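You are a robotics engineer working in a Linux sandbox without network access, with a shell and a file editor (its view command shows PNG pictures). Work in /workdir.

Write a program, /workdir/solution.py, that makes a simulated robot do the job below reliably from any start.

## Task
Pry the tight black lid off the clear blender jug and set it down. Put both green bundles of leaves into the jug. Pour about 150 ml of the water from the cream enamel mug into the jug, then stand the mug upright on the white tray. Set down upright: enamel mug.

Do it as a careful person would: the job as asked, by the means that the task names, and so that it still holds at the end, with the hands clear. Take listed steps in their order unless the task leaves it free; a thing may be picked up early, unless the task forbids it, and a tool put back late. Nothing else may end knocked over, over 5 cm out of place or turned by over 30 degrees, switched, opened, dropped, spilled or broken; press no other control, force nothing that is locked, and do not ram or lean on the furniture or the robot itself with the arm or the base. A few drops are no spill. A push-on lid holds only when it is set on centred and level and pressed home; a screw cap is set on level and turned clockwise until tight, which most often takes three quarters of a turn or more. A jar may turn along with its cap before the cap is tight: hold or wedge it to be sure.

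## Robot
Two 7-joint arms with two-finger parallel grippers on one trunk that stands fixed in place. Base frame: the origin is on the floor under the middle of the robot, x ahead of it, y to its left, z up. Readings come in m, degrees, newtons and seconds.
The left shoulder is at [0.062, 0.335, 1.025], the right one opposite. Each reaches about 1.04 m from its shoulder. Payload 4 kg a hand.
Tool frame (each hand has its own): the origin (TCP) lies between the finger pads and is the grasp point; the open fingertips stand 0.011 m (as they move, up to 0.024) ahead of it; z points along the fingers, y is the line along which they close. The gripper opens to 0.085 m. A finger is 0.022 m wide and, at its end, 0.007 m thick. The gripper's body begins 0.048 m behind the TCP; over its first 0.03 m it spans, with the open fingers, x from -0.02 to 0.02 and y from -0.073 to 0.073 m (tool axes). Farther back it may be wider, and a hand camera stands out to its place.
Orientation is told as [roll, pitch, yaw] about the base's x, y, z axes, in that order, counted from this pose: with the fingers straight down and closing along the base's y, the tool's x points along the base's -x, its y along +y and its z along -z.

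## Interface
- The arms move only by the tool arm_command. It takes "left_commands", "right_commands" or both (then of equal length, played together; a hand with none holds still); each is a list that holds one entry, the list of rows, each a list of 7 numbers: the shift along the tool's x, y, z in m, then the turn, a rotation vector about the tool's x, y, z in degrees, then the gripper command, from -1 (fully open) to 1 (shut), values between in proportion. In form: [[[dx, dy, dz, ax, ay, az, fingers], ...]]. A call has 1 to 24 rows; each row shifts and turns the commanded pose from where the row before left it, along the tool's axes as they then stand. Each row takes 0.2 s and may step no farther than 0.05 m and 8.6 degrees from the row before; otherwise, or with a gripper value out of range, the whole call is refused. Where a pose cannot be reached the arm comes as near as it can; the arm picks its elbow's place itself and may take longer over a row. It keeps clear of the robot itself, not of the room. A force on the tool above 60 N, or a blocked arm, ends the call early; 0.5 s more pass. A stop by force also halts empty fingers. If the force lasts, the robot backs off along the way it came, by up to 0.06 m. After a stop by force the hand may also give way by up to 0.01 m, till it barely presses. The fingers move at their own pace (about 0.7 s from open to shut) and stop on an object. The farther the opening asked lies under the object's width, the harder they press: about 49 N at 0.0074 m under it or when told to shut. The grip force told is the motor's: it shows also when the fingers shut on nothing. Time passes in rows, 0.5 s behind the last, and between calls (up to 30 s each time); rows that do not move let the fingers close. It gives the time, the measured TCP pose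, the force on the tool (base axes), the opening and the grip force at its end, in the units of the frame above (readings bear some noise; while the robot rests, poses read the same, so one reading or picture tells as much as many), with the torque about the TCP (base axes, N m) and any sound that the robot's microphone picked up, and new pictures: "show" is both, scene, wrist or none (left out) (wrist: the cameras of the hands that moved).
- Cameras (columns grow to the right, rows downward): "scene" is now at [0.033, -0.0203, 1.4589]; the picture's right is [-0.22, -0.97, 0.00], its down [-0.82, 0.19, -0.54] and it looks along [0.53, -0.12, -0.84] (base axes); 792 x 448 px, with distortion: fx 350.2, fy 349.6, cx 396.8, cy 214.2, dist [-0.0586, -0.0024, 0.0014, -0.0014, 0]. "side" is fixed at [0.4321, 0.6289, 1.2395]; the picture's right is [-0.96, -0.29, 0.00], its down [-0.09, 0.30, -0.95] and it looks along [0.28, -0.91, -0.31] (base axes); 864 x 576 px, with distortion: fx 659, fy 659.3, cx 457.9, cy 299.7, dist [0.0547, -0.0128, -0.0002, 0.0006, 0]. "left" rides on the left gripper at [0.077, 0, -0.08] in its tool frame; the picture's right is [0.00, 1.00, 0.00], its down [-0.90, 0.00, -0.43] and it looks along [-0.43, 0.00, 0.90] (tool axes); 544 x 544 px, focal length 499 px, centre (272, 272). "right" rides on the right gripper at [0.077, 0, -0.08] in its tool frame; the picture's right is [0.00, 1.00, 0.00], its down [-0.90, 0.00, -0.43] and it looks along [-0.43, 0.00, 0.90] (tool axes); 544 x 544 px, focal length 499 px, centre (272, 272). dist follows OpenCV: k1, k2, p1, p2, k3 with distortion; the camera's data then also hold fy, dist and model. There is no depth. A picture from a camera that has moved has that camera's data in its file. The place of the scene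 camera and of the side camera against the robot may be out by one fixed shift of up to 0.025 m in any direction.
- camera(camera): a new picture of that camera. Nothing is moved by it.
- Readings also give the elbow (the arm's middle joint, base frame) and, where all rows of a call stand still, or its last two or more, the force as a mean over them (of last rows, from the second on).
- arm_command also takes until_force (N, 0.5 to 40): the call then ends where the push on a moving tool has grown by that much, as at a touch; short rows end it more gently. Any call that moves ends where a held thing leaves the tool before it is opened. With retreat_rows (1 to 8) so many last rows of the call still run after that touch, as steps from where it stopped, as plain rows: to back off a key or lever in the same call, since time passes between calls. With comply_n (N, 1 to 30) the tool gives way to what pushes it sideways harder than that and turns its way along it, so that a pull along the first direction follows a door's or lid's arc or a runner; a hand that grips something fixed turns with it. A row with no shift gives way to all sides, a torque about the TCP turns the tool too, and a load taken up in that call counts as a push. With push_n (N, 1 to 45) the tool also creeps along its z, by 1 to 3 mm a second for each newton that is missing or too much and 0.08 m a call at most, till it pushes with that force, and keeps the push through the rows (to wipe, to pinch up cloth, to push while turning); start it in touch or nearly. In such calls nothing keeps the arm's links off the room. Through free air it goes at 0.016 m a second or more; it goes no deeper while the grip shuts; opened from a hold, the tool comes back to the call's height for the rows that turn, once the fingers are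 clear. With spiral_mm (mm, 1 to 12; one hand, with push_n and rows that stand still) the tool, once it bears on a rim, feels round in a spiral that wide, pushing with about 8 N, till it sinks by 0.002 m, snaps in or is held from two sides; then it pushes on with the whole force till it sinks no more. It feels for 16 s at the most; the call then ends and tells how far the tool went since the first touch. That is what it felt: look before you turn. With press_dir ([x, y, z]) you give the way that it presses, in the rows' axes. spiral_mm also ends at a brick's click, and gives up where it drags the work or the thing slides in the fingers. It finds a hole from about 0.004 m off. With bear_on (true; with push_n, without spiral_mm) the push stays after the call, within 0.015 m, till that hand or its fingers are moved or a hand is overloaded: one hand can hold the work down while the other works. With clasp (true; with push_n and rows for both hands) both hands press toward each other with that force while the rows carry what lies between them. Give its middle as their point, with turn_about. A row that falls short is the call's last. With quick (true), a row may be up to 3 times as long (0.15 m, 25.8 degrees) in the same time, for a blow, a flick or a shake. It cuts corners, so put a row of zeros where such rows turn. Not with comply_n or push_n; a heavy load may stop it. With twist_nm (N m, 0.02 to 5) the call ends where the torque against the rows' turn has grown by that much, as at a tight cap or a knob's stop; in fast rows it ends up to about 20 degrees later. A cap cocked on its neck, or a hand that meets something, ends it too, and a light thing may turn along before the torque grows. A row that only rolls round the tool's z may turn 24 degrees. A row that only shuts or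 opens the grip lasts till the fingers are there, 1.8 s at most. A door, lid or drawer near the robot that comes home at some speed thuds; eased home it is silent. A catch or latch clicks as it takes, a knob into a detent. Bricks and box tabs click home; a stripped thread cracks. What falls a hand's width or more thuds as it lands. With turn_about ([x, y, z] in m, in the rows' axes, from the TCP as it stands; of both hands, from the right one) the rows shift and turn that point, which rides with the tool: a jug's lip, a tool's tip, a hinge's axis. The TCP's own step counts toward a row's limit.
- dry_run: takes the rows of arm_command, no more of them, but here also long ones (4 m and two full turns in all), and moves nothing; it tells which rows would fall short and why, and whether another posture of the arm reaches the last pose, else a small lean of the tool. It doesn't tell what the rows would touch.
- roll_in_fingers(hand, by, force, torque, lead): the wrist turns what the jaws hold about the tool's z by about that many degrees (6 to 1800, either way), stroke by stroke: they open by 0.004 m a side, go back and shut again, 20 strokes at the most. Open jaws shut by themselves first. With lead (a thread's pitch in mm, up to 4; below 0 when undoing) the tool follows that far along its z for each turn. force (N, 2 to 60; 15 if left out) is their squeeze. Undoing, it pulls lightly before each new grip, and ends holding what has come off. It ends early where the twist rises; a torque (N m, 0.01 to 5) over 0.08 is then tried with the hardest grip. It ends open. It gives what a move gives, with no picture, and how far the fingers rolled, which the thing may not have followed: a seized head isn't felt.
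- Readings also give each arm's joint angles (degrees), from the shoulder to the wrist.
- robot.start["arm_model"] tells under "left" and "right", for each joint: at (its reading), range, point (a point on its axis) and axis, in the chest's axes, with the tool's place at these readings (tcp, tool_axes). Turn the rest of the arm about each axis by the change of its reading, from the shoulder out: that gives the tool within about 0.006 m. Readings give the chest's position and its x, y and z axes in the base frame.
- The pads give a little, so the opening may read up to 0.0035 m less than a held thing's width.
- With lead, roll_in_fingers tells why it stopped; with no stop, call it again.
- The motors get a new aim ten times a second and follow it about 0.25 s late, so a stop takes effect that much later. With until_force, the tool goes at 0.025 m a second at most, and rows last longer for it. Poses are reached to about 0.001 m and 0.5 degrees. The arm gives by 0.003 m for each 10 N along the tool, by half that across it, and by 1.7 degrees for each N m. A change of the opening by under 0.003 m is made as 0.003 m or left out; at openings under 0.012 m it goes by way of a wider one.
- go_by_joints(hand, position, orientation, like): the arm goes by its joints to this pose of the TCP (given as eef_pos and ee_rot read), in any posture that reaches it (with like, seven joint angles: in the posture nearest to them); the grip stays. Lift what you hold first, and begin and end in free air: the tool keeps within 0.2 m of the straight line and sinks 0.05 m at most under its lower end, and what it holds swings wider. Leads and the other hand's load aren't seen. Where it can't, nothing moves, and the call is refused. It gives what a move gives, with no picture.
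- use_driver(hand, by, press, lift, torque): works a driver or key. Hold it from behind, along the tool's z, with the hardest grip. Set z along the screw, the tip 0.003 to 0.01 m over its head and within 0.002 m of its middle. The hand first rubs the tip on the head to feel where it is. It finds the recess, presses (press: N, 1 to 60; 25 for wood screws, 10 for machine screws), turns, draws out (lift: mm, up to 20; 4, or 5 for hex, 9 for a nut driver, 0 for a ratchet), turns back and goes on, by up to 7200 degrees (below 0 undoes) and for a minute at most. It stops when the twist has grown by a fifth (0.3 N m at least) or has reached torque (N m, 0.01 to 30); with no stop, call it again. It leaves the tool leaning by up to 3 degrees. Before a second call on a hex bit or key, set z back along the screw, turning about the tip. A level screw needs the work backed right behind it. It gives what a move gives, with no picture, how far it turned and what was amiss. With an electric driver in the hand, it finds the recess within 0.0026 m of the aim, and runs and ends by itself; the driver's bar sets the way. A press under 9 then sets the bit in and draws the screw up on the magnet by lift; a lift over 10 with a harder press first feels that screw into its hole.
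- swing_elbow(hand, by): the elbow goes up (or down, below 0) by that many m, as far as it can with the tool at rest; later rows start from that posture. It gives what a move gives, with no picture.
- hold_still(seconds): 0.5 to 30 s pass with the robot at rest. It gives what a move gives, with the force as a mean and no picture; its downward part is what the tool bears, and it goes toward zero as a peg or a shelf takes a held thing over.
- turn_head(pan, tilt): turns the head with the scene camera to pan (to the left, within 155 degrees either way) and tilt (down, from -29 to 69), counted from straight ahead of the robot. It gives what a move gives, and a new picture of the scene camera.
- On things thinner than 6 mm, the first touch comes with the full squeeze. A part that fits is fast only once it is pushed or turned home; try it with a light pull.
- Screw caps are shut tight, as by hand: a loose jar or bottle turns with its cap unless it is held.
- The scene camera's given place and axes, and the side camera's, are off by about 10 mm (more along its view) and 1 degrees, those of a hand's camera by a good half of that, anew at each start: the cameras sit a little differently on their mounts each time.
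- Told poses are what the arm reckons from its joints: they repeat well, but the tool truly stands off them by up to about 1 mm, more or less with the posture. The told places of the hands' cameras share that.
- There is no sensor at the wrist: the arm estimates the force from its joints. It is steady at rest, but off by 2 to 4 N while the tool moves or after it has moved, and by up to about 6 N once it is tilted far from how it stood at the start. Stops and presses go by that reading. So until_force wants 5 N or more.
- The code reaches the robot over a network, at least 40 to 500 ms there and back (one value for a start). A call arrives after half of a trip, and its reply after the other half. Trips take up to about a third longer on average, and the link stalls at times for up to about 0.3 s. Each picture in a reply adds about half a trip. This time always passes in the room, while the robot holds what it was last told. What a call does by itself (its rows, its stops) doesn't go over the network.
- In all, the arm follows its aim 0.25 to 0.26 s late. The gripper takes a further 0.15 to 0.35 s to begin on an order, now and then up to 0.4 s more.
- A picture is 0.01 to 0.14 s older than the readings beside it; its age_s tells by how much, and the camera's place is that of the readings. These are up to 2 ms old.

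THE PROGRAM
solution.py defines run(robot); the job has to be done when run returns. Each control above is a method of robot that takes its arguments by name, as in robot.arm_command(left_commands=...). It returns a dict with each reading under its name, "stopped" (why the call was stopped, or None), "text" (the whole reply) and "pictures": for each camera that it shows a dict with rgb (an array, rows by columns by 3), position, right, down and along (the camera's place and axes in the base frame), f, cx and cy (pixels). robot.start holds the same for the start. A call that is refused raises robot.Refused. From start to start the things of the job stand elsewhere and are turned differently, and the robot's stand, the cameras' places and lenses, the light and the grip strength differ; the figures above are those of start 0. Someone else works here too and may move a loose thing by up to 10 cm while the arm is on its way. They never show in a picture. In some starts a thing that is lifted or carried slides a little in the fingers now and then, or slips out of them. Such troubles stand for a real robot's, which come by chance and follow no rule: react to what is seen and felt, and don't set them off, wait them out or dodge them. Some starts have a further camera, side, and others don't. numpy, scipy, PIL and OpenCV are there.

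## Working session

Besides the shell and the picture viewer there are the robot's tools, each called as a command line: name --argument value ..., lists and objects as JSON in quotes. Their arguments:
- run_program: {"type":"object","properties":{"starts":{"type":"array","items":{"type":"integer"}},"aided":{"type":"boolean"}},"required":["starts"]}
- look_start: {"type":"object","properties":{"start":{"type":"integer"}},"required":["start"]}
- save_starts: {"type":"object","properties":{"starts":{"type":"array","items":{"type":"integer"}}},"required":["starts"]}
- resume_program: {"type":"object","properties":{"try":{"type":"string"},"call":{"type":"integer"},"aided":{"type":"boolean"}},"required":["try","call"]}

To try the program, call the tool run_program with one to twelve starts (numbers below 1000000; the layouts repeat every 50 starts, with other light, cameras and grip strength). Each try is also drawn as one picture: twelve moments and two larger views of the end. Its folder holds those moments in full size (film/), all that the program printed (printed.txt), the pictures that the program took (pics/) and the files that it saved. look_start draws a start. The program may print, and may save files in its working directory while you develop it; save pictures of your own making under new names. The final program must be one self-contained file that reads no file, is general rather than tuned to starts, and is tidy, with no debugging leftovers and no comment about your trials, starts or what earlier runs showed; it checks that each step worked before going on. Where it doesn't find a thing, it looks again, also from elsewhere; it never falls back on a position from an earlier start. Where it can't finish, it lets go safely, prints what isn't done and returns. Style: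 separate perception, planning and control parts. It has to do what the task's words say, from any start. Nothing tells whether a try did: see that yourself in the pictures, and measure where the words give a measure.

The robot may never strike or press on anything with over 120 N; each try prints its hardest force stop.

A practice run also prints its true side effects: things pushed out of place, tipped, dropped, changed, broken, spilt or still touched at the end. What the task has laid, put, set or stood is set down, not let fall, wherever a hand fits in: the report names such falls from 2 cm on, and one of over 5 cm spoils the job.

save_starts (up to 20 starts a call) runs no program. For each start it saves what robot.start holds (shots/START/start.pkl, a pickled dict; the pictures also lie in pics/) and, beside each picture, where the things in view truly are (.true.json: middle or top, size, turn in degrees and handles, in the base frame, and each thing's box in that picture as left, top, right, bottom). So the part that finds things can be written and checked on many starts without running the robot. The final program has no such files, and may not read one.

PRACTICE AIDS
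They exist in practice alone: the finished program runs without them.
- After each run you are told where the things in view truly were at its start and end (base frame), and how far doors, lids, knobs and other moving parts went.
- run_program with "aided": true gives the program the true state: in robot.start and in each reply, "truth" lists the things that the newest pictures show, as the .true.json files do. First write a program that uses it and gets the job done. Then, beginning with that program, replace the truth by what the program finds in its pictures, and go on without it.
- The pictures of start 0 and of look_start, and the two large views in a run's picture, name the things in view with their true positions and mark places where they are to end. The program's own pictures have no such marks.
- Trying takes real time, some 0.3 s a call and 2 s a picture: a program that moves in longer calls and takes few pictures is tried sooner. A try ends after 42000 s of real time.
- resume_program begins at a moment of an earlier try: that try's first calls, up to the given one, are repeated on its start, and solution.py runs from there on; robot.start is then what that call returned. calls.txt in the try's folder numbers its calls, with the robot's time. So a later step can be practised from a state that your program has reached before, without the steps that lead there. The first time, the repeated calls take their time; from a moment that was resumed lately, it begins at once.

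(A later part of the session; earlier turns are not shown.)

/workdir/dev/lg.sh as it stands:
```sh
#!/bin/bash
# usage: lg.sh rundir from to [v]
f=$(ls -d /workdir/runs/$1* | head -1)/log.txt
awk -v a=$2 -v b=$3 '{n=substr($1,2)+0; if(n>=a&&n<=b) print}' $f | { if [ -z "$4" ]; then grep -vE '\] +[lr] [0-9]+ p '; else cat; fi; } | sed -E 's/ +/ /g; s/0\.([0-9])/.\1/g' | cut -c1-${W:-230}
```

resume_program --try "029_start15" --call 138 --aided true

```text
start 15: the program ran to its end; ended at 295 s after 2 calls; force stops 0; side effects: blender jug was pushed out of place; pandan bundle is still touched; picture: runs/032_start15/film.png
truly, at the start (base frame, m): blender jug middle [0.692, -0.298, 0.853], turned -109.0 degrees; pandan bundle middle [0.615, -0.027, 0.787], turned -86.0 degrees; pandan bundle middle [0.675, -0.025, 0.783], turned -78.0 degrees; enamel cup middle [0.651, 0.241, 0.805], turned 73.0 degrees; draining tray top [0.752, -0.017, 0.764], turned -86.0 degrees; pandan tea box middle [0.655, -0.565, 1.197], turned 0.0 degrees; oven door middle [0.608, -0.746, 0.981], turned to 0.0 degrees (shut 0.0, open 88.0)
truly, at the end (base frame, m): blender jug middle [0.608, -0.207, 0.853], turned 170.0 degrees; pandan bundle middle [0.614, -0.007, 0.914], turned -81.0 degrees; pandan bundle middle [0.626, -0.212, 0.847], turned -15.0 degrees; enamel cup middle [0.651, 0.241, 0.805], turned 73.0 degrees; draining tray top [0.752, -0.017, 0.764], turned -86.0 degrees; draining tray middle [0.752, -0.017, 0.768], turned -86.0 degrees; blender rotor middle [0.632, -0.211, 0.783], turned to 1.1 degrees (shut 0.0, open 360.0); sideboard top drawer middle [0.694, -0.025, 0.587], slid to 0.0 (shut 0.0, open 0.28); oven heat dial middle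 [0.585, -1.028, 1.03], turned to 0.0 degrees (shut 0.0, open 270.0); oven timer middle [0.585, -1.028, 0.9], turned to 0.0 degrees (shut 0.0, open 270.0); oven door middle [0.608, -0.746, 0.981], turned to 0.0 degrees (shut 0.0, open 88.0); wooden tray middle [0.76, 0.415, 0.795], turned 0.0 degrees; blender lid middle [0.593, -0.394, 0.778], turned 141.0 degrees
truly, parts that move: oven door turns from 0 (shut) to 88 (open) degrees: 0 at the start, 0 to 0 on the way, 0 at the end; oven heat dial turns from 0 (shut) to 270 (open) degrees: 0 at the start, 0 to 0 on the way, 0 at the end; oven timer turns from 0 (shut) to 270 (open) degrees: 0 at the start, 0 to 0 on the way, 0 at the end; blender rotor turns from 0 (shut) to 360 (open) degrees: -0 at the start, -0 to 1.1 on the way, 1.1 at the end; waffle maker socket switch turns from -7 (shut) to 7 (open) degrees: -7 at the start, -7 to -7 on the way, -7 at the end; oven socket switch turns from -7 (shut) to 7 (open) degrees: 7 at the start, 7 to 7 on the way, 7 at the end; sideboard top drawer slides from 0 (shut) to 280 (open) mm: 0 at the start, 0 to 0 on the way, 0 at the end; sideboard middle drawer slides from 0 (shut) to 280 (open) mm: 0 at the start, 0 to 0 on the way, 0 at the end
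[140] CRASH
```

```bash
cd /workdir && W=190 bash dev/lg.sh 032_start15 138 190 v | grep -v "find_handle"
```

```text
[140 t=295] travel [right, rest] -> plan c=.29 [P(.240,-.900,1.080 x@-72 z@-72/45)] q=[-73. 13. -0. 102. -2. 19. 2.] None cpu .0
[140 t=295] PRINT CRASH
[140 t=295] cpu total .7053892509999999
```

```bash
cd /workdir; ls; wc -l src/*.py; ls dev; cat build.sh; ls runs | tail -20
```

```text
__pycache__
build.sh
dev
pics
runs
shots
solution.py
src
start0
    83 src/a_head.py
    94 src/b_geom.py
   383 src/c_perc.py
   308 src/d_plan.py
   435 src/e_task.py
   207 src/f_ctrl.py
   291 src/g_base.py
   471 src/h_job.py
  2272 total
aid.py
c.jpg
collect.py
crop.py
ds.py
e1.py
e2.py
e3.py
e4.py
e5.py
e6.py
e7.py
e8.py
e9.py
fitpol.py
geo.py
layouts.pkl
layouts.py
leaves.py
lg.sh
m1.jpg
m2.jpg
mock.py
mont.py
oven.py
overlay.py
pm.py
rec.py
resume.py
rimtest.py
summ.py
t1.py
t2.py
top.py
views.py
water.py
wfit.py
why.py
wt.py
wt2.py
x1.py
x2.py
x3.py
xlib.py
#!/bin/bash
cd /workdir; cat src/[a-z]_*.py "$@" > solution.py; python3 -m py_compile solution.py && wc -l solution.py
025_start8
026_start0
026_start14
026_start4
026_start8
027_start0
027_start4
028_start0
028_start14
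028_start4
028_start8
029_start0
029_start15
029_start18
029_start2
029_start21
029_start6
030_start15
031_start15
032_start15
```

```bash
cd /workdir; cat src/a_head.py src/b_geom.py
```

```text
"""Pry the lid off a blender jug, put two bundles of leaves in, pour in 150 ml of water
and stand the mug on the tray.

Parts, in order: dimensions, geometry, perception, planning, control, the job.
Lengths are in metres and angles in degrees. A pose is a 4 x 4 matrix in the base frame.
"""
import itertools
from contextlib import suppress
from dataclasses import dataclass, field, replace

import cv2
import numpy as np
from scipy import ndimage
from scipy.optimize import brentq, least_squares
from scipy.spatial import cKDTree
from scipy.spatial.transform import Rotation

# ======================================================================================
# Dimensions
# ======================================================================================


@dataclass(frozen=True)
class Vessel:
    """A round vessel. Its frame is at its foot, with x toward the handle."""
    foot_r: float
    rim_r: float
    height: float
    handle_r: float            # from the axis to the middle of the handle's upright bar
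    handle_z: tuple            # heights of the handle's lower and upper bar
    bar_r: float
    wall: float = 0.003

    @property
    def bars(self):
        low, high = self.handle_z
        corners = np.array([(self.foot_r, 0, low), (self.handle_r, 0, low),
                            (self.handle_r, 0, high), (self.rim_r + 0.008, 0, high)])
        return list(zip(corners, corners[1:]))


JUG = Vessel(0.043, 0.0585, 0.185, 0.093, (0.048, 0.162), 0.0075)
MUG = Vessel(0.038, 0.040, 0.090, 0.063, (0.022, 0.073), 0.005)
JUG_FLOOR = 0.022              # with the blades
MUG_FLOOR, MUG_BORE = 0.003, 0.0368
WATER_ML, WATER_TOLERANCE = 150.0, 10.0

LID_R, LID_PLATE, LID_HEIGHT = 0.061, 0.012, 0.036
KNOB_R, KNOB_TOP_R = 0.0195, 0.018
BUNDLE_LENGTH, BUNDLE_R = 0.15, 0.021
LONE_BUNDLE_TOP = JUG_FLOOR + BUNDLE_LENGTH    # as high as a single bundle can stand in the jug

COUNTER_Z, COUNTER_DEPTH = 0.76, 0.47
OVEN_FRONT, OVEN_BACK = 0.08, 0.44             # behind the counter's front edge
TRAY_HALF, TRAY_FLOOR_Z, TRAY_RIM_Z = np.array([0.19, 0.12]), 0.764, 0.776
BOX_HALF, BOX_TOP_Z = np.array([0.13, 0.09]), 0.83

FULL_OPENING = 0.085
PAD_CORNERS = ((-0.007, 0.0), (0.009, 0.0))    # (x, z from the tip) of its innermost and top points
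PAD_EDGE_X = -0.011
CAMERA_PLACE, CAMERA_DIP = np.array([0.077, 0.0, -0.08]), 25.5
UP = np.array([0.0, 0.0, 1.0])


class Failed(Exception):
    """A step could not be done."""


class Refused(Failed):
    """The robot did not take a call."""


class NoWay(Failed):
    """An arm has no free way to where it should go."""


class Missing(Failed):
    """A thing was not found."""


class Slipped(Failed):
    """A held thing left the fingers."""


# ======================================================================================
# Geometry
# ======================================================================================

def unit(vector):
    vector = np.asarray(vector, float)
    return vector / np.maximum(np.linalg.norm(vector, axis=-1, keepdims=True), 1e-12)


def wrap(angle):
    return (angle + 180.0) % 360.0 - 180.0


def heading(azimuth, dip=0.0):
    """Unit vector at this azimuth, dipping below the horizon by dip."""
    azimuth, dip = np.radians(azimuth), np.radians(dip)
    return np.array([np.cos(azimuth) * np.cos(dip), np.sin(azimuth) * np.cos(dip), -np.sin(dip)])


def azimuth_of(vector):
    return float(np.degrees(np.arctan2(vector[1], vector[0])))


def at_height(point, z):
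    return np.array([point[0], point[1], z])


def distance_2d(a, b):
    return float(np.hypot(a[0] - b[0], a[1] - b[1]))


def turn(axis, angle):
    return Rotation.from_rotvec(unit(axis) * np.radians(angle)).as_matrix()


def make_pose(position, axes=np.eye(3)):
    pose = np.eye(4)
    pose[:3, :3], pose[:3, 3] = axes, position
    return pose


def standing_pose(foot, yaw):
    return make_pose(foot, turn(UP, yaw))


def tool_axes(azimuth, dip):
    """Fingers along heading(azimuth, dip), closing horizontally, the camera on top."""
    along, closing = heading(azimuth, dip), heading(azimuth - 90)
    return np.column_stack([np.cross(closing, along), closing, along])


def shifted(pose, offset):
    return make_pose(pose[:3, 3] + offset, pose[:3, :3])


def backed_off(pose, distance):
    return shifted(pose, -distance * pose[:3, 2])


def transform(pose, points):
    """Points (n, 3) carried by one pose or by an array of poses."""
    return points @ np.swapaxes(pose[..., :3, :3], -1, -2) + pose[..., None, :3, 3]


def turn_between(a, b):
    """Rotation vectors in radians, in base axes, that take poses a to poses b."""
    change = b[..., :3, :3] @ np.swapaxes(a[..., :3, :3], -1, -2)
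    vectors = Rotation.from_matrix(change.reshape(-1, 3, 3)).as_rotvec()
    return vectors.reshape(change.shape[:-1])


def separation(a, b):
    """Distance and angle between poses."""
    return (np.linalg.norm(b[..., :3, 3] - a[..., :3, 3], axis=-1),
            np.degrees(np.linalg.norm(turn_between(a, b), axis=-1)))


def densify(keys, step, turn_step):
    """Evenly spaced poses along paths given by their key poses (..., keys, 4, 4)."""
    poses = [keys[..., 0, :, :]]
    for index in range(1, keys.shape[-3]):
        a, b = keys[..., index - 1, :, :], keys[..., index, :, :]
        distance, angle = separation(a, b)
        count = int(np.ceil(max(np.max(distance) / step, np.max(angle) / turn_step, 1e-6)))
        rotation = Rotation.from_rotvec(turn_between(a, b).reshape(-1, 3) / count).as_matrix()
        rotation = rotation.reshape(a.shape[:-2] + (3, 3))
        for _ in range(count):
            pose = poses[-1].copy()
            pose[..., :3, :3] = rotation @ pose[..., :3, :3]
            pose[..., :3, 3] += (b[..., :3, 3] - a[..., :3, 3]) / count
            poses.append(pose)
    return np.stack(poses, axis=-3)
```

```bash
cd /workdir; cat src/e_task.py
```

```text
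# ======================================================================================
# Planning: the world's model, grips and paths
# ======================================================================================

BODY = [Box.between([-0.25, -0.5, 0], [0.25, 0.5, 0.77]),
        Rod(np.array([-0.03, 0, 0.7]), np.array([-0.03, 0, 1.5]), 0.09)]
KNOB_OPENING, HANDLE_OPENING, BUNDLE_OPENING, RIM_OPENING, TUCK_OPENING = 0.062, 0.042, 0.055, 0.02, 0.014
BUNDLE_GRIP = 0.024            # from the bundle's middle to the grip
LIP_PAST_AXIS = 0.018          # so that what runs back along the mug's wall drips into the jug too
STEEPEST_POUR = 85.0
POUR_LAG = 2.0                 # water stands a little over the lip before it runs


def handle_solids(vessel, pose):
    return [Rod(*transform(pose, np.array(bar)), vessel.bar_r) for bar in vessel.bars]


def wall_solid(vessel, pose):
    half = vessel.wall / 2
    profile = np.array([(vessel.foot_r, 0), (vessel.rim_r, vessel.height)]) + (-half, pose[2, 3] - half)
    return Lathe(pose[:2, 3], Rod(*profile, half))


def core_solid(vessel, pose):
    return Rod(*transform(pose, np.outer([0.04, vessel.height - 0.045], UP)), vessel.foot_r)


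def lid_solids(pose):
    z = pose[2, 3]
    return [Lathe(pose[:2, 3], Rod(np.array([0, z + 0.005]), np.array([LID_R - 0.005, z + 0.003]), 0.005)),
            Rod(*transform(pose, np.outer([0.012, 0.022], UP)), KNOB_R)]


def bundle_solid(pose):
    ends = np.outer([-1, 1], [BUNDLE_LENGTH / 2 - 0.022, 0, 0])
    return Rod(*transform(pose, ends), BUNDLE_R - 0.003)


def ring_of_balls(radius, z, size, count):
    centres = circle(radius - size, z, np.arange(count) * 360 / count)
    return np.column_stack([centres, np.full(count, size)])


def vessel_balls(vessel):
    levels = np.linspace(0.008, vessel.height - 0.008, round(vessel.height / 0.035) + 1)
    radii = np.interp(levels, [0, vessel.height], [vessel.foot_r, vessel.rim_r]) + 0.001
    rings = [ring_of_balls(radius, z, min(z, vessel.height - z, 0.025), 14 if z in levels[[0, -1]] else 7)
             for radius, z in zip(radii, levels)]
    handle = [(*point, vessel.bar_r + 0.001) for bar in vessel.bars for point in np.linspace(*bar, 4)[1:]]
    return np.vstack([*rings, handle])


JUG_BALLS, MUG_BALLS = vessel_balls(JUG), vessel_balls(MUG)
LID_BALLS = np.vstack([ring_of_balls(LID_R + 0.002, 0.008, 0.008, 20), ring_of_balls(0.035, 0.012, 0.012, 5)])
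BUNDLE_BALLS = np.array([(x, 0, 0, BUNDLE_R) for x in np.linspace(-0.056, 0.056, 6)])


@dataclass
class World:
    """What is known of the room, and the poses of the things that no hand holds."""
    front: float = 0.5
    oven_side: float = -0.44
    surveyed: bool = False
    tray: np.ndarray = None
    box: np.ndarray = None
    jug: np.ndarray = None
    mug: np.ndarray = None
    lid: np.ndarray = None     # once it lies apart from the jug
    lid_on: bool = True
    bundles: list = field(default_factory=list)
    leaves: np.ndarray = field(default_factory=lambda: np.zeros((0, 3)))     # in the jug's frame

    @property
    def seated_lid(self):
        return shifted(self.jug, JUG.height * UP)

    @property
    def low_leaves(self):
        return self.leaves[self.leaves[:, 2] < LONE_BUNDLE_TOP]

    @property
    def leaves_top(self):
        return self.leaves[:, 2].max(initial=0)

    def solids(self, *without):
        return [solid for name, solids in self.parts().items() if not name.startswith(without)
                for solid in solids]

    def parts(self):
        front, side, wall = self.front, self.oven_side, self.front + COUNTER_DEPTH
        parts = {
            "counter": [Box.between([front, -2, 0], [2, 2, COUNTER_Z]),
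                        Box.between([front - 0.045, -2, 0], [2, 2, COUNTER_Z - 0.04])],
            "wall": [Box.between([wall - 0.022, -2, 0], [2, 2, 3]),
                     Box.between([wall - 0.06, side, 0], [2, side + 0.3, 0.95])],
            "oven": [Box.between([front + OVEN_FRONT, -2, 0], [2, side, 1.26]),
                     Box.between([front + 0.03, -2, 1.1], [2, side - 0.02, 1.17])]}
        if not self.surveyed:
            parts["unknown"] = [Box.between([front, -2, 0], [2, 2, 0.99])]
        if self.tray is not None:
            corners = transform(self.tray, np.array([(1, 1, 0), (1, -1, 0), (-1, -1, 0), (-1, 1, 0)])
                                * [*TRAY_HALF - 0.004, 0] + 0.008 * UP)
            parts["tray"] = [Box(self.tray, np.array([*TRAY_HALF, 0]))] + [
                Rod(corners[index - 1], corners[index], 0.004) for index in range(4)]
        if self.box is not None:
            parts["box"] = [Box(self.box, np.array([*BOX_HALF, BOX_TOP_Z - COUNTER_Z]))]
        for name, vessel, pose in (("jug", JUG, self.jug), ("mug", MUG, self.mug)):
            if pose is not None:
                parts[f"{name} wall"] = [wall_solid(vessel, pose)]
                parts[f"{name} inside"] = [core_solid(vessel, pose)]
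                parts[f"{name} handle"] = handle_solids(vessel, pose)
        if self.jug is not None and self.lid_on:
            parts["jug lid"] = lid_solids(self.seated_lid)
        if self.jug is not None and len(self.low_leaves):
            leaves = self.low_leaves if self.bundles else self.leaves
            parts["jug leaves"] = [Cloud(transform(self.jug, leaves), 0.003)]
        if self.lid is not None:
            parts["lid"] = lid_solids(self.lid)
        parts["bundles"] = [bundle_solid(pose) for pose in self.bundles]
        return parts

    def inside_tray(self, points):
        """How far points lie within the tray's outline; below zero outside it."""
        return -Box(self.tray, np.array([*TRAY_HALF, 1])).distance(np.atleast_2d(points))

    def on_surface(self, point):
        return at_height(point, TRAY_FLOOR_Z if self.inside_tray(at_height(point, 1)) > 0 else COUNTER_Z)

    def settled(self, pose):
        """A pose as it would be if the thing stood on the surface under it."""
        return standing_pose(self.on_surface(pose[:3, 3]), azimuth_of(pose[:3, 0]))

    def level_spots(self, radius):
        """Points where a foot of this radius stands wholly on the counter or on the tray."""
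        spots = grid(self.front + np.arange(radius + 0.02, COUNTER_DEPTH - radius - 0.04, 0.015),
                     np.arange(self.oven_side + radius + 0.02, 0.4, 0.015), [COUNTER_Z])
        inside = self.inside_tray(spots)
        spots[inside > 0, 2] = TRAY_FLOOR_Z
        cords = ((spots[:, 0] + radius > self.front + COUNTER_DEPTH - 0.11)
                 & (spots[:, 1] - radius < self.oven_side + 0.25))
        return spots[((inside > radius + 0.025) | (inside < -radius - 0.012)) & ~cords]

    def room_for(self, balls, poses, *without):
        """Clearance of a thing at each of the poses from all but what it stands on."""
        return clearance_along(poses[:, None], balls, self.solids("counter", "tray", *without))


def grip_at(point, axes, width, depth):
    """The tool's pose that has the point between its pads, depth behind the fingertips."""
    return make_pose(point - (fingertip_reach(width) - depth) * axes[:, 2], axes)


def approach(grips, distance):
    """Options that come along the fingers to each of the grips."""
    return [replace(grip, keys=[backed_off(grip.keys[0], distance), *grip.keys]) for grip in grips]


def look_options(target, distances, dips, azimuth=None):
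    """Poses that put the target in the middle of the hand's picture; the first values are best."""
    options = []
    for distance, dip, toward in itertools.product(distances, dips, range(-90, 91, 15)):
        axes = tool_axes(toward, dip - CAMERA_DIP + 4)
        eye = target - distance * heading(toward, dip)
        cost = abs(dip - dips[0]) / 30 + 5 * abs(distance - distances[0])
        options.append(Option([make_pose(eye - axes @ CAMERA_PLACE, axes)],
                              cost + (0 if azimuth is None else abs(toward - azimuth) / 60)))
    return options


def knob_grips(lid):
    grips = []
    for azimuth, dip in itertools.product(range(-120, 121, 15), (62, 75, 88, 50, 40)):
        depth = (0.015 - 0.011 * np.cos(np.radians(dip))) / np.sin(np.radians(dip))
        pose = grip_at(lid[:3, 3] + (LID_PLATE + 0.018) * UP, tool_axes(azimuth, dip), 2 * KNOB_R, depth)
        grips.append(Option([pose], max(62 - dip, 0) / 40))
    return grips


def lid_lifts(lid):
    """Take the lid by its knob and raise it."""
    return [replace(grip, keys=[*grip.keys, shifted(grip.keys[1], 0.05 * UP)])
            for grip in approach(knob_grips(lid), 0.07)]


def handle_grips(jug):
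    grips, inward = [], azimuth_of(jug[:3, 0]) + 180
    for swing, dip, z in itertools.product(range(-90, 91, 15), (20, 35, 10), (0.09, 0.11)):
        bar = transform(jug, np.array([(JUG.handle_r, 0, z)]))[0]
        pose = grip_at(bar, tool_axes(inward + swing, dip), 2 * JUG.bar_r, 0.015)
        grips.append(Option([pose], (swing / 90) ** 2 + abs(dip - 20) / 50 + 5 * (z - 0.09)))
    return grips


def rim_grips(jug):
    """Pinches on the jug's wall from above, leaning as the wall does."""
    grips, lean = [], np.degrees(np.arctan2(JUG.rim_r - JUG.foot_r, JUG.height))
    for azimuth, side, dip in itertools.product(range(-135, 136, 15), (-90, 90), (85, 70, 58, 46)):
        outward = heading(azimuth + side)
        axes = turn(np.cross(UP, outward), lean) @ tool_axes(azimuth, dip)
        point = jug[:3, 3] + (JUG.rim_r - 0.002) * outward + (JUG.height - 0.008) * UP
        grips.append(Option([grip_at(point, axes, JUG.wall, 0.012)], (85 - dip) / 80))
    return grips


def mug_grips(mug):
    """Grips across the mug's body, as deep as the palm allows, reached from the side."""
    grips = []
    for azimuth, dip in itertools.product(range(-120, 91, 8), (15, 30, 45, 60, 75)):
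        under_rim = (0.0475 - MUG.rim_r * np.cos(np.radians(dip))) / np.sin(np.radians(dip))
        pose = grip_at(mug[:3, 3] + (MUG.height - under_rim) * UP, tool_axes(azimuth, dip), 0.079, 0.010)
        for slope in {dip, 15}:
            hover = shifted(pose, -0.085 * heading(azimuth, slope))
            grips.append(Option([hover, pose], ((dip - 15) / 35) ** 2 + (slope - 15) / 100))
    return grips


def bundle_grips(bundle):
    """Grips across a bundle, a little off its middle, with the camera on either side.

    Each option's detail is the bundle's pose in the tool's frame, with x to its longer end."""
    grips, fingertips = [], hand_balls(2 * BUNDLE_R)
    fingertips = fingertips[fingertips[:, 2] > 0]
    for end, flip, roll, dip in itertools.product((0, 180), (0, 180), (0, -10, 10, -20, 20, -30, 30),
                                                  (60, 45, 75, 90, 33)):
        azimuth = azimuth_of(bundle[:3, 0]) + end
        rolled = turn(heading(azimuth), roll)
        pose = grip_at(bundle[:3, 3] - BUNDLE_GRIP * heading(azimuth),
                       rolled @ tool_axes(azimuth, dip) @ turn(UP, flip), 2 * BUNDLE_R, 0.017)
        lowest = (transform(pose, fingertips[:, :3])[:, 2] - fingertips[:, 3]).min()
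        too_low = max(bundle[2, 3] - BUNDLE_R + 0.003 - lowest, 0)
        pose = shifted(pose, too_low / rolled[2, 2] * rolled[:, 2])
        held = np.linalg.inv(pose) @ make_pose(bundle[:3, 3], rolled @ turn(UP, azimuth))
        hover = shifted(backed_off(pose, 0.045), 0.05 * rolled[:, 2])
        grips.append(Option([hover, pose], (roll / 20) ** 2 + abs(dip - 52) / 60, held))
    return grips


def fitting_grips(world, bundle):
    """Those grips whose fingers miss the other bundle; the detail is (bundle, held pose)."""
    grips = bundle_grips(bundle)
    room = clearance_along(densify(np.array([grip.keys for grip in grips]), 0.012, 8),
                           hand_balls(BUNDLE_OPENING),
                           [bundle_solid(pose) for pose in world.bundles if pose is not bundle])
    return [Option(grip.keys, grip.cost + 0.7 * shortfall(gap, 0.006), (bundle, grip.detail))
            for grip, gap in zip(grips, room) if gap > -0.006]


def free_side(world):
    """The direction from the jug's axis to where the leaves in it leave the most room."""
    azimuths, depths = np.arange(0, 360, 10), np.linspace(0, 0.06, 4)
    spots = circle(0.025, JUG.height - depths[:, None], azimuths)
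    room = cKDTree(world.low_leaves).query(spots)[0].sum(axis=0)
    return world.jug[:3, :3] @ heading(azimuths[np.argmax(room)])


def insertion_options(world, held):
    """Ways to lower a held bundle into the jug, longer end first.

    It is leant on the wall: the first on the far one, the second across from the first."""
    options, side = [], free_side(world) if len(world.low_leaves) else None
    for azimuth, top_z in itertools.product(range(-120, 121, 15), np.arange(0.01, 0.11, 0.008)):
        outward, entry = (heading(azimuth), 0.008) if side is None else (side, 0.02)
        hanging = np.column_stack([-UP, heading(azimuth - 90), -heading(azimuth)])
        mouth = make_pose(world.jug[:3, 3] + JUG.height * UP, turn(np.cross(UP, outward), 3) @ hanging)
        above = shifted(mouth, entry * outward + (BUNDLE_LENGTH / 2 + 0.02) * UP)
        deep = shifted(mouth, 0.022 * outward + (top_z - BUNDLE_LENGTH / 2) * UP)
        options.append(Option([pose @ np.linalg.inv(held) for pose in (above, deep)], 25 * top_z))
    return options


def tuck_options(world):
    """Pushes with the fingertips, down into the jug, on the end of the leaves that stands highest."""
    top = world.leaves[world.leaves[:, 2] > world.leaves_top - 0.03].mean(axis=0)
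    sunk = at_height(top * min(1, 0.03 / np.hypot(*top[:2])), JUG.height - 0.015)
    line = transform(world.jug, np.array([at_height(top, world.leaves_top + 0.025), top, sunk]))
    return [Option([grip_at(point, tool_axes(azimuth, dip), TUCK_OPENING, 0) for point in line], (88 - dip) / 30)
            for azimuth, dip in itertools.product(range(-120, 121, 15), (88, 75, 62, 50))]


def jug_paths(world, target):
    """Low ways for the jug to a target, as (cost, key poses), that keep clear of the rest.

    A thing that the jug all but touches at either end may be passed as closely as that."""
    source, solids = world.jug, world.solids("jug", "counter", "tray")
    change = wrap(azimuth_of(target[:3, 0]) - azimuth_of(source[:3, 0]))
    grace = [max(0.002 - clearance_along(np.array([source, target]), JUG_BALLS, [solid]), 0)
             for solid in solids]
    paths = []
    for lift, share, aside in itertools.product((0.008, 0.024, 0.06), (0.5, 0, 1), (0, 0.05)):
        z = max(source[2, 3], target[2, 3]) + lift
        middle = at_height(source[:3, 3] + target[:3, 3], 2 * z) / 2 + [0, aside, 0]
        keys = [make_pose(at_height(source[:3, 3], z), source[:3, :3]),
                make_pose(middle, turn(UP, share * change) @ source[:3, :3]),
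                make_pose(at_height(target[:3, 3], z), target[:3, :3])]
        way = densify(np.array(keys), 0.015, 8)
        room = min(clearance_along(way, JUG_BALLS, world.parts()["tray"]) - 0.003,
                   *(clearance_along(way, JUG_BALLS, [solid]) + extra for solid, extra in zip(solids, grace)))
        if room > 0:
            paths.append((10 * lift + 6 * aside + shortfall(room, 0.01) + 0.1 * (share != 0.5),
                          [source, *keys, target]))
    return sorted(paths, key=lambda path: path[0])[:2]


def carry_options(world, grips, opening, target):
    """Take the jug by one of the grips, carry it to the target, and draw back."""
    grips = approach(grips, 0.07)
    room = clearance_along(densify(np.array([grip.keys for grip in grips]), 0.008, 8), hand_balls(opening),
                           world.solids("jug wall", "jug inside", "jug lid"))
    options = []
    for (cost, path), index in itertools.product(jug_paths(world, target), np.flatnonzero(room > 0)):
        hover, grip = grips[index].keys
        keys = [pose @ np.linalg.inv(world.jug) @ grip for pose in path]
        options.append(Option([hover, *keys, backed_off(keys[-1], 0.07)],
                              cost + grips[index].cost + 2 * shortfall(room[index], 0.01), target))
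    return options


def near_home(home):
    """Poses that count as the jug's own place, the nearest first."""
    return [make_pose(home[:3, 3] + offset, turn(UP, change) @ home[:3, :3])
            for offset in ([0, 0.004, 0], [-0.008, 0.015, 0]) for change in (0, -15, 15)]


def work_places(world, shoulder):
    """Poses for the jug within easy reach of this shoulder, the likeliest first."""
    here, yaw = world.jug[:3, 3], azimuth_of(world.jug[:3, 0])
    places = []
    for spot, change in itertools.product([here, *world.level_spots(JUG.foot_r)[::2]], range(-120, 121, 20)):
        reach, travel = distance_2d(spot, shoulder), distance_2d(spot, here)
        facing = wrap(yaw + change - azimuth_of(shoulder - spot))
        if reach < 0.9 and abs(facing) < 110 and travel < 0.45:
            places.append((8 * max(reach - 0.78, 0) + (facing / 75) ** 2 + (change / 110) ** 2 + 2 * travel
                           + 0.8 * (spot[2] > here[2]) + 0.7 * bool(travel or change),
                           standing_pose(spot, yaw + change)))
    poses = np.array([pose for _, pose in places]).reshape(-1, 4, 4)
    room = world.room_for(JUG_BALLS, poses, "jug")
    cost = np.array([cost for cost, _ in places]) + shortfall(room, 0.05)
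    chosen = []
    for index in np.argsort(cost):
        apart = (distance + angle / 700 for distance, angle in (separation(poses[index], pose) for pose in chosen))
        if (room[index] > 0.01 or np.allclose(poses[index], world.jug)) and all(gap > 0.04 for gap in apart):
            chosen.append(poses[index])
            yield poses[index]


def placing_options(start, held, places, carry_z, turns):
    """Carry a thing upright to just over one of the places, given as (cost, point).

    The last key is where the hand draws back to."""
    thing, options = start @ held, []
    raised = make_pose(at_height(thing[:3, 3], max(thing[2, 3], carry_z)), thing[:3, :3])
    for (cost, point), change in itertools.product(places, turns):
        over = standing_pose(at_height(point, raised[2, 3]), azimuth_of(thing[:3, 0]) + change)
        low = make_pose(point + 0.012 * UP, over[:3, :3])
        keys = [pose @ np.linalg.inv(held) for pose in (raised, over, low)]
        options.append(Option([start, *keys, backed_off(keys[-1], 0.07)], cost + abs(change) / 150, point))
    return options


def off_the_way(world, home, spots):
    """How far spots are from the ground that the jug covers, now and on its way home."""
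    return Rod(world.jug[:3, 3], home[:3, 3] + 1e-6, JUG.rim_r).distance(spots)


def lid_places(world, home):
    """Free spots for the lid, out of the jug's way, and off the tray if possible."""
    spots = world.level_spots(LID_R - 0.01)
    room = world.room_for(LID_BALLS, np.array([make_pose(spot) for spot in spots]), "lid")
    way = off_the_way(world, home, spots) - LID_R
    cost = (shortfall(room, 0.04) + 2 * shortfall(way, 0.05) + 2 * (spots[:, 2] > COUNTER_Z)
            + 2 * np.linalg.norm(spots - world.jug[:3, 3], axis=1)
            + 3 * np.clip(spots[:, 1] - world.jug[1, 3], 0, 1))
    return [(cost[index], spots[index]) for index in np.argsort(cost) if min(room[index], way[index]) > 0.008]


def lies_well(world, home):
    """Whether the lid lies on one of the free spots."""
    return any(np.linalg.norm(spot - world.lid[:3, 3]) < 0.012 for _, spot in lid_places(world, home))


def mug_places(world, home):
    """Spots on the tray: well inside it, well over the counter and out of the jug's way first."""
    spots = world.level_spots(MUG.rim_r)
    spots = spots[spots[:, 2] > COUNTER_Z]
    cost = (2 * shortfall(world.inside_tray(spots), 0.1) + 2 * shortfall(spots[:, 0] - world.front, 0.14)
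            + 3 * shortfall(off_the_way(world, home, spots), 0.16) + 0.5 * np.abs(spots[:, 1] - 0.3))
    return list(zip(cost, spots))


def water_kept(tilt):
    """Millilitres that the mug can hold at this tilt."""
    from_lip = (np.arange(200) + 0.5) * MUG_BORE / 100
    depth = np.clip(MUG.height - MUG_FLOOR - from_lip * np.tan(np.radians(tilt)), 0, None)
    return 1e6 * np.sum(depth * 2 * np.sqrt(from_lip * (2 * MUG_BORE - from_lip))) * MUG_BORE / 100


def tilt_keeping(millilitres):
    millilitres = np.clip(millilitres, water_kept(STEEPEST_POUR), water_kept(0))
    return brentq(lambda tilt: water_kept(tilt) - millilitres, 0, STEEPEST_POUR)


@dataclass
class Pour:
    """Tipping the mug toward an azimuth, with its lip kept close over a point of the jug's mouth."""
    point: np.ndarray
    azimuth: float
    mug_yaw: float
    held: np.ndarray

    def tool_pose(self, tilt):
        toward = heading(self.azimuth)
        tipping = turn(np.cross(UP, toward), tilt)
        drop = min(MUG.height * np.cos(np.radians(tilt)), 0.04 / np.tan(np.radians(max(tilt, 1))))
        foot = self.point + drop * UP - tipping @ (MUG.rim_r * toward + MUG.height * UP)
        return make_pose(foot, tipping @ turn(UP, self.mug_yaw)) @ np.linalg.inv(self.held)


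def pour_options(jug, start, held, tilt):
    """Carry the mug from the tool's pose start to over the jug, tip it by tilt and right it.

    It is best tipped away from the fingers, since they lead water astray."""
    mug, options = start @ held, []
    pointing = azimuth_of(np.cross(UP, start[:3, 1]))
    handle = azimuth_of(mug[:3, 0]) - pointing
    for azimuth, lip, height in itertools.product(range(-105, 31, 15), (0, 25, -25, 45, -45, 65, -65, 90, -90),
                                                  (0.004, 0.012, 0.02, 0.032, 0.045, 0.06, 0.08)):
        aim = LIP_PAST_AXIS * heading(azimuth + lip) + 0.01 * (lip / 90) ** 2 * heading(azimuth)
        pour = Pour(jug[:3, 3] + aim + (JUG.height + height) * UP, azimuth + lip, azimuth + handle, held)
        keys = [pour.tool_pose(angle) for angle in (0, 25, 50, max(tilt, 51))]
        raised = make_pose(at_height(start[:3, 3], max(start[2, 3], keys[0][2, 3])), start[:3, :3])
        if abs(wrap(lip - handle)) > 50:
            options.append(Option([start, raised, *keys, keys[1], keys[0]], 30 * height + (lip / 90) ** 2, pour))
    return options
```

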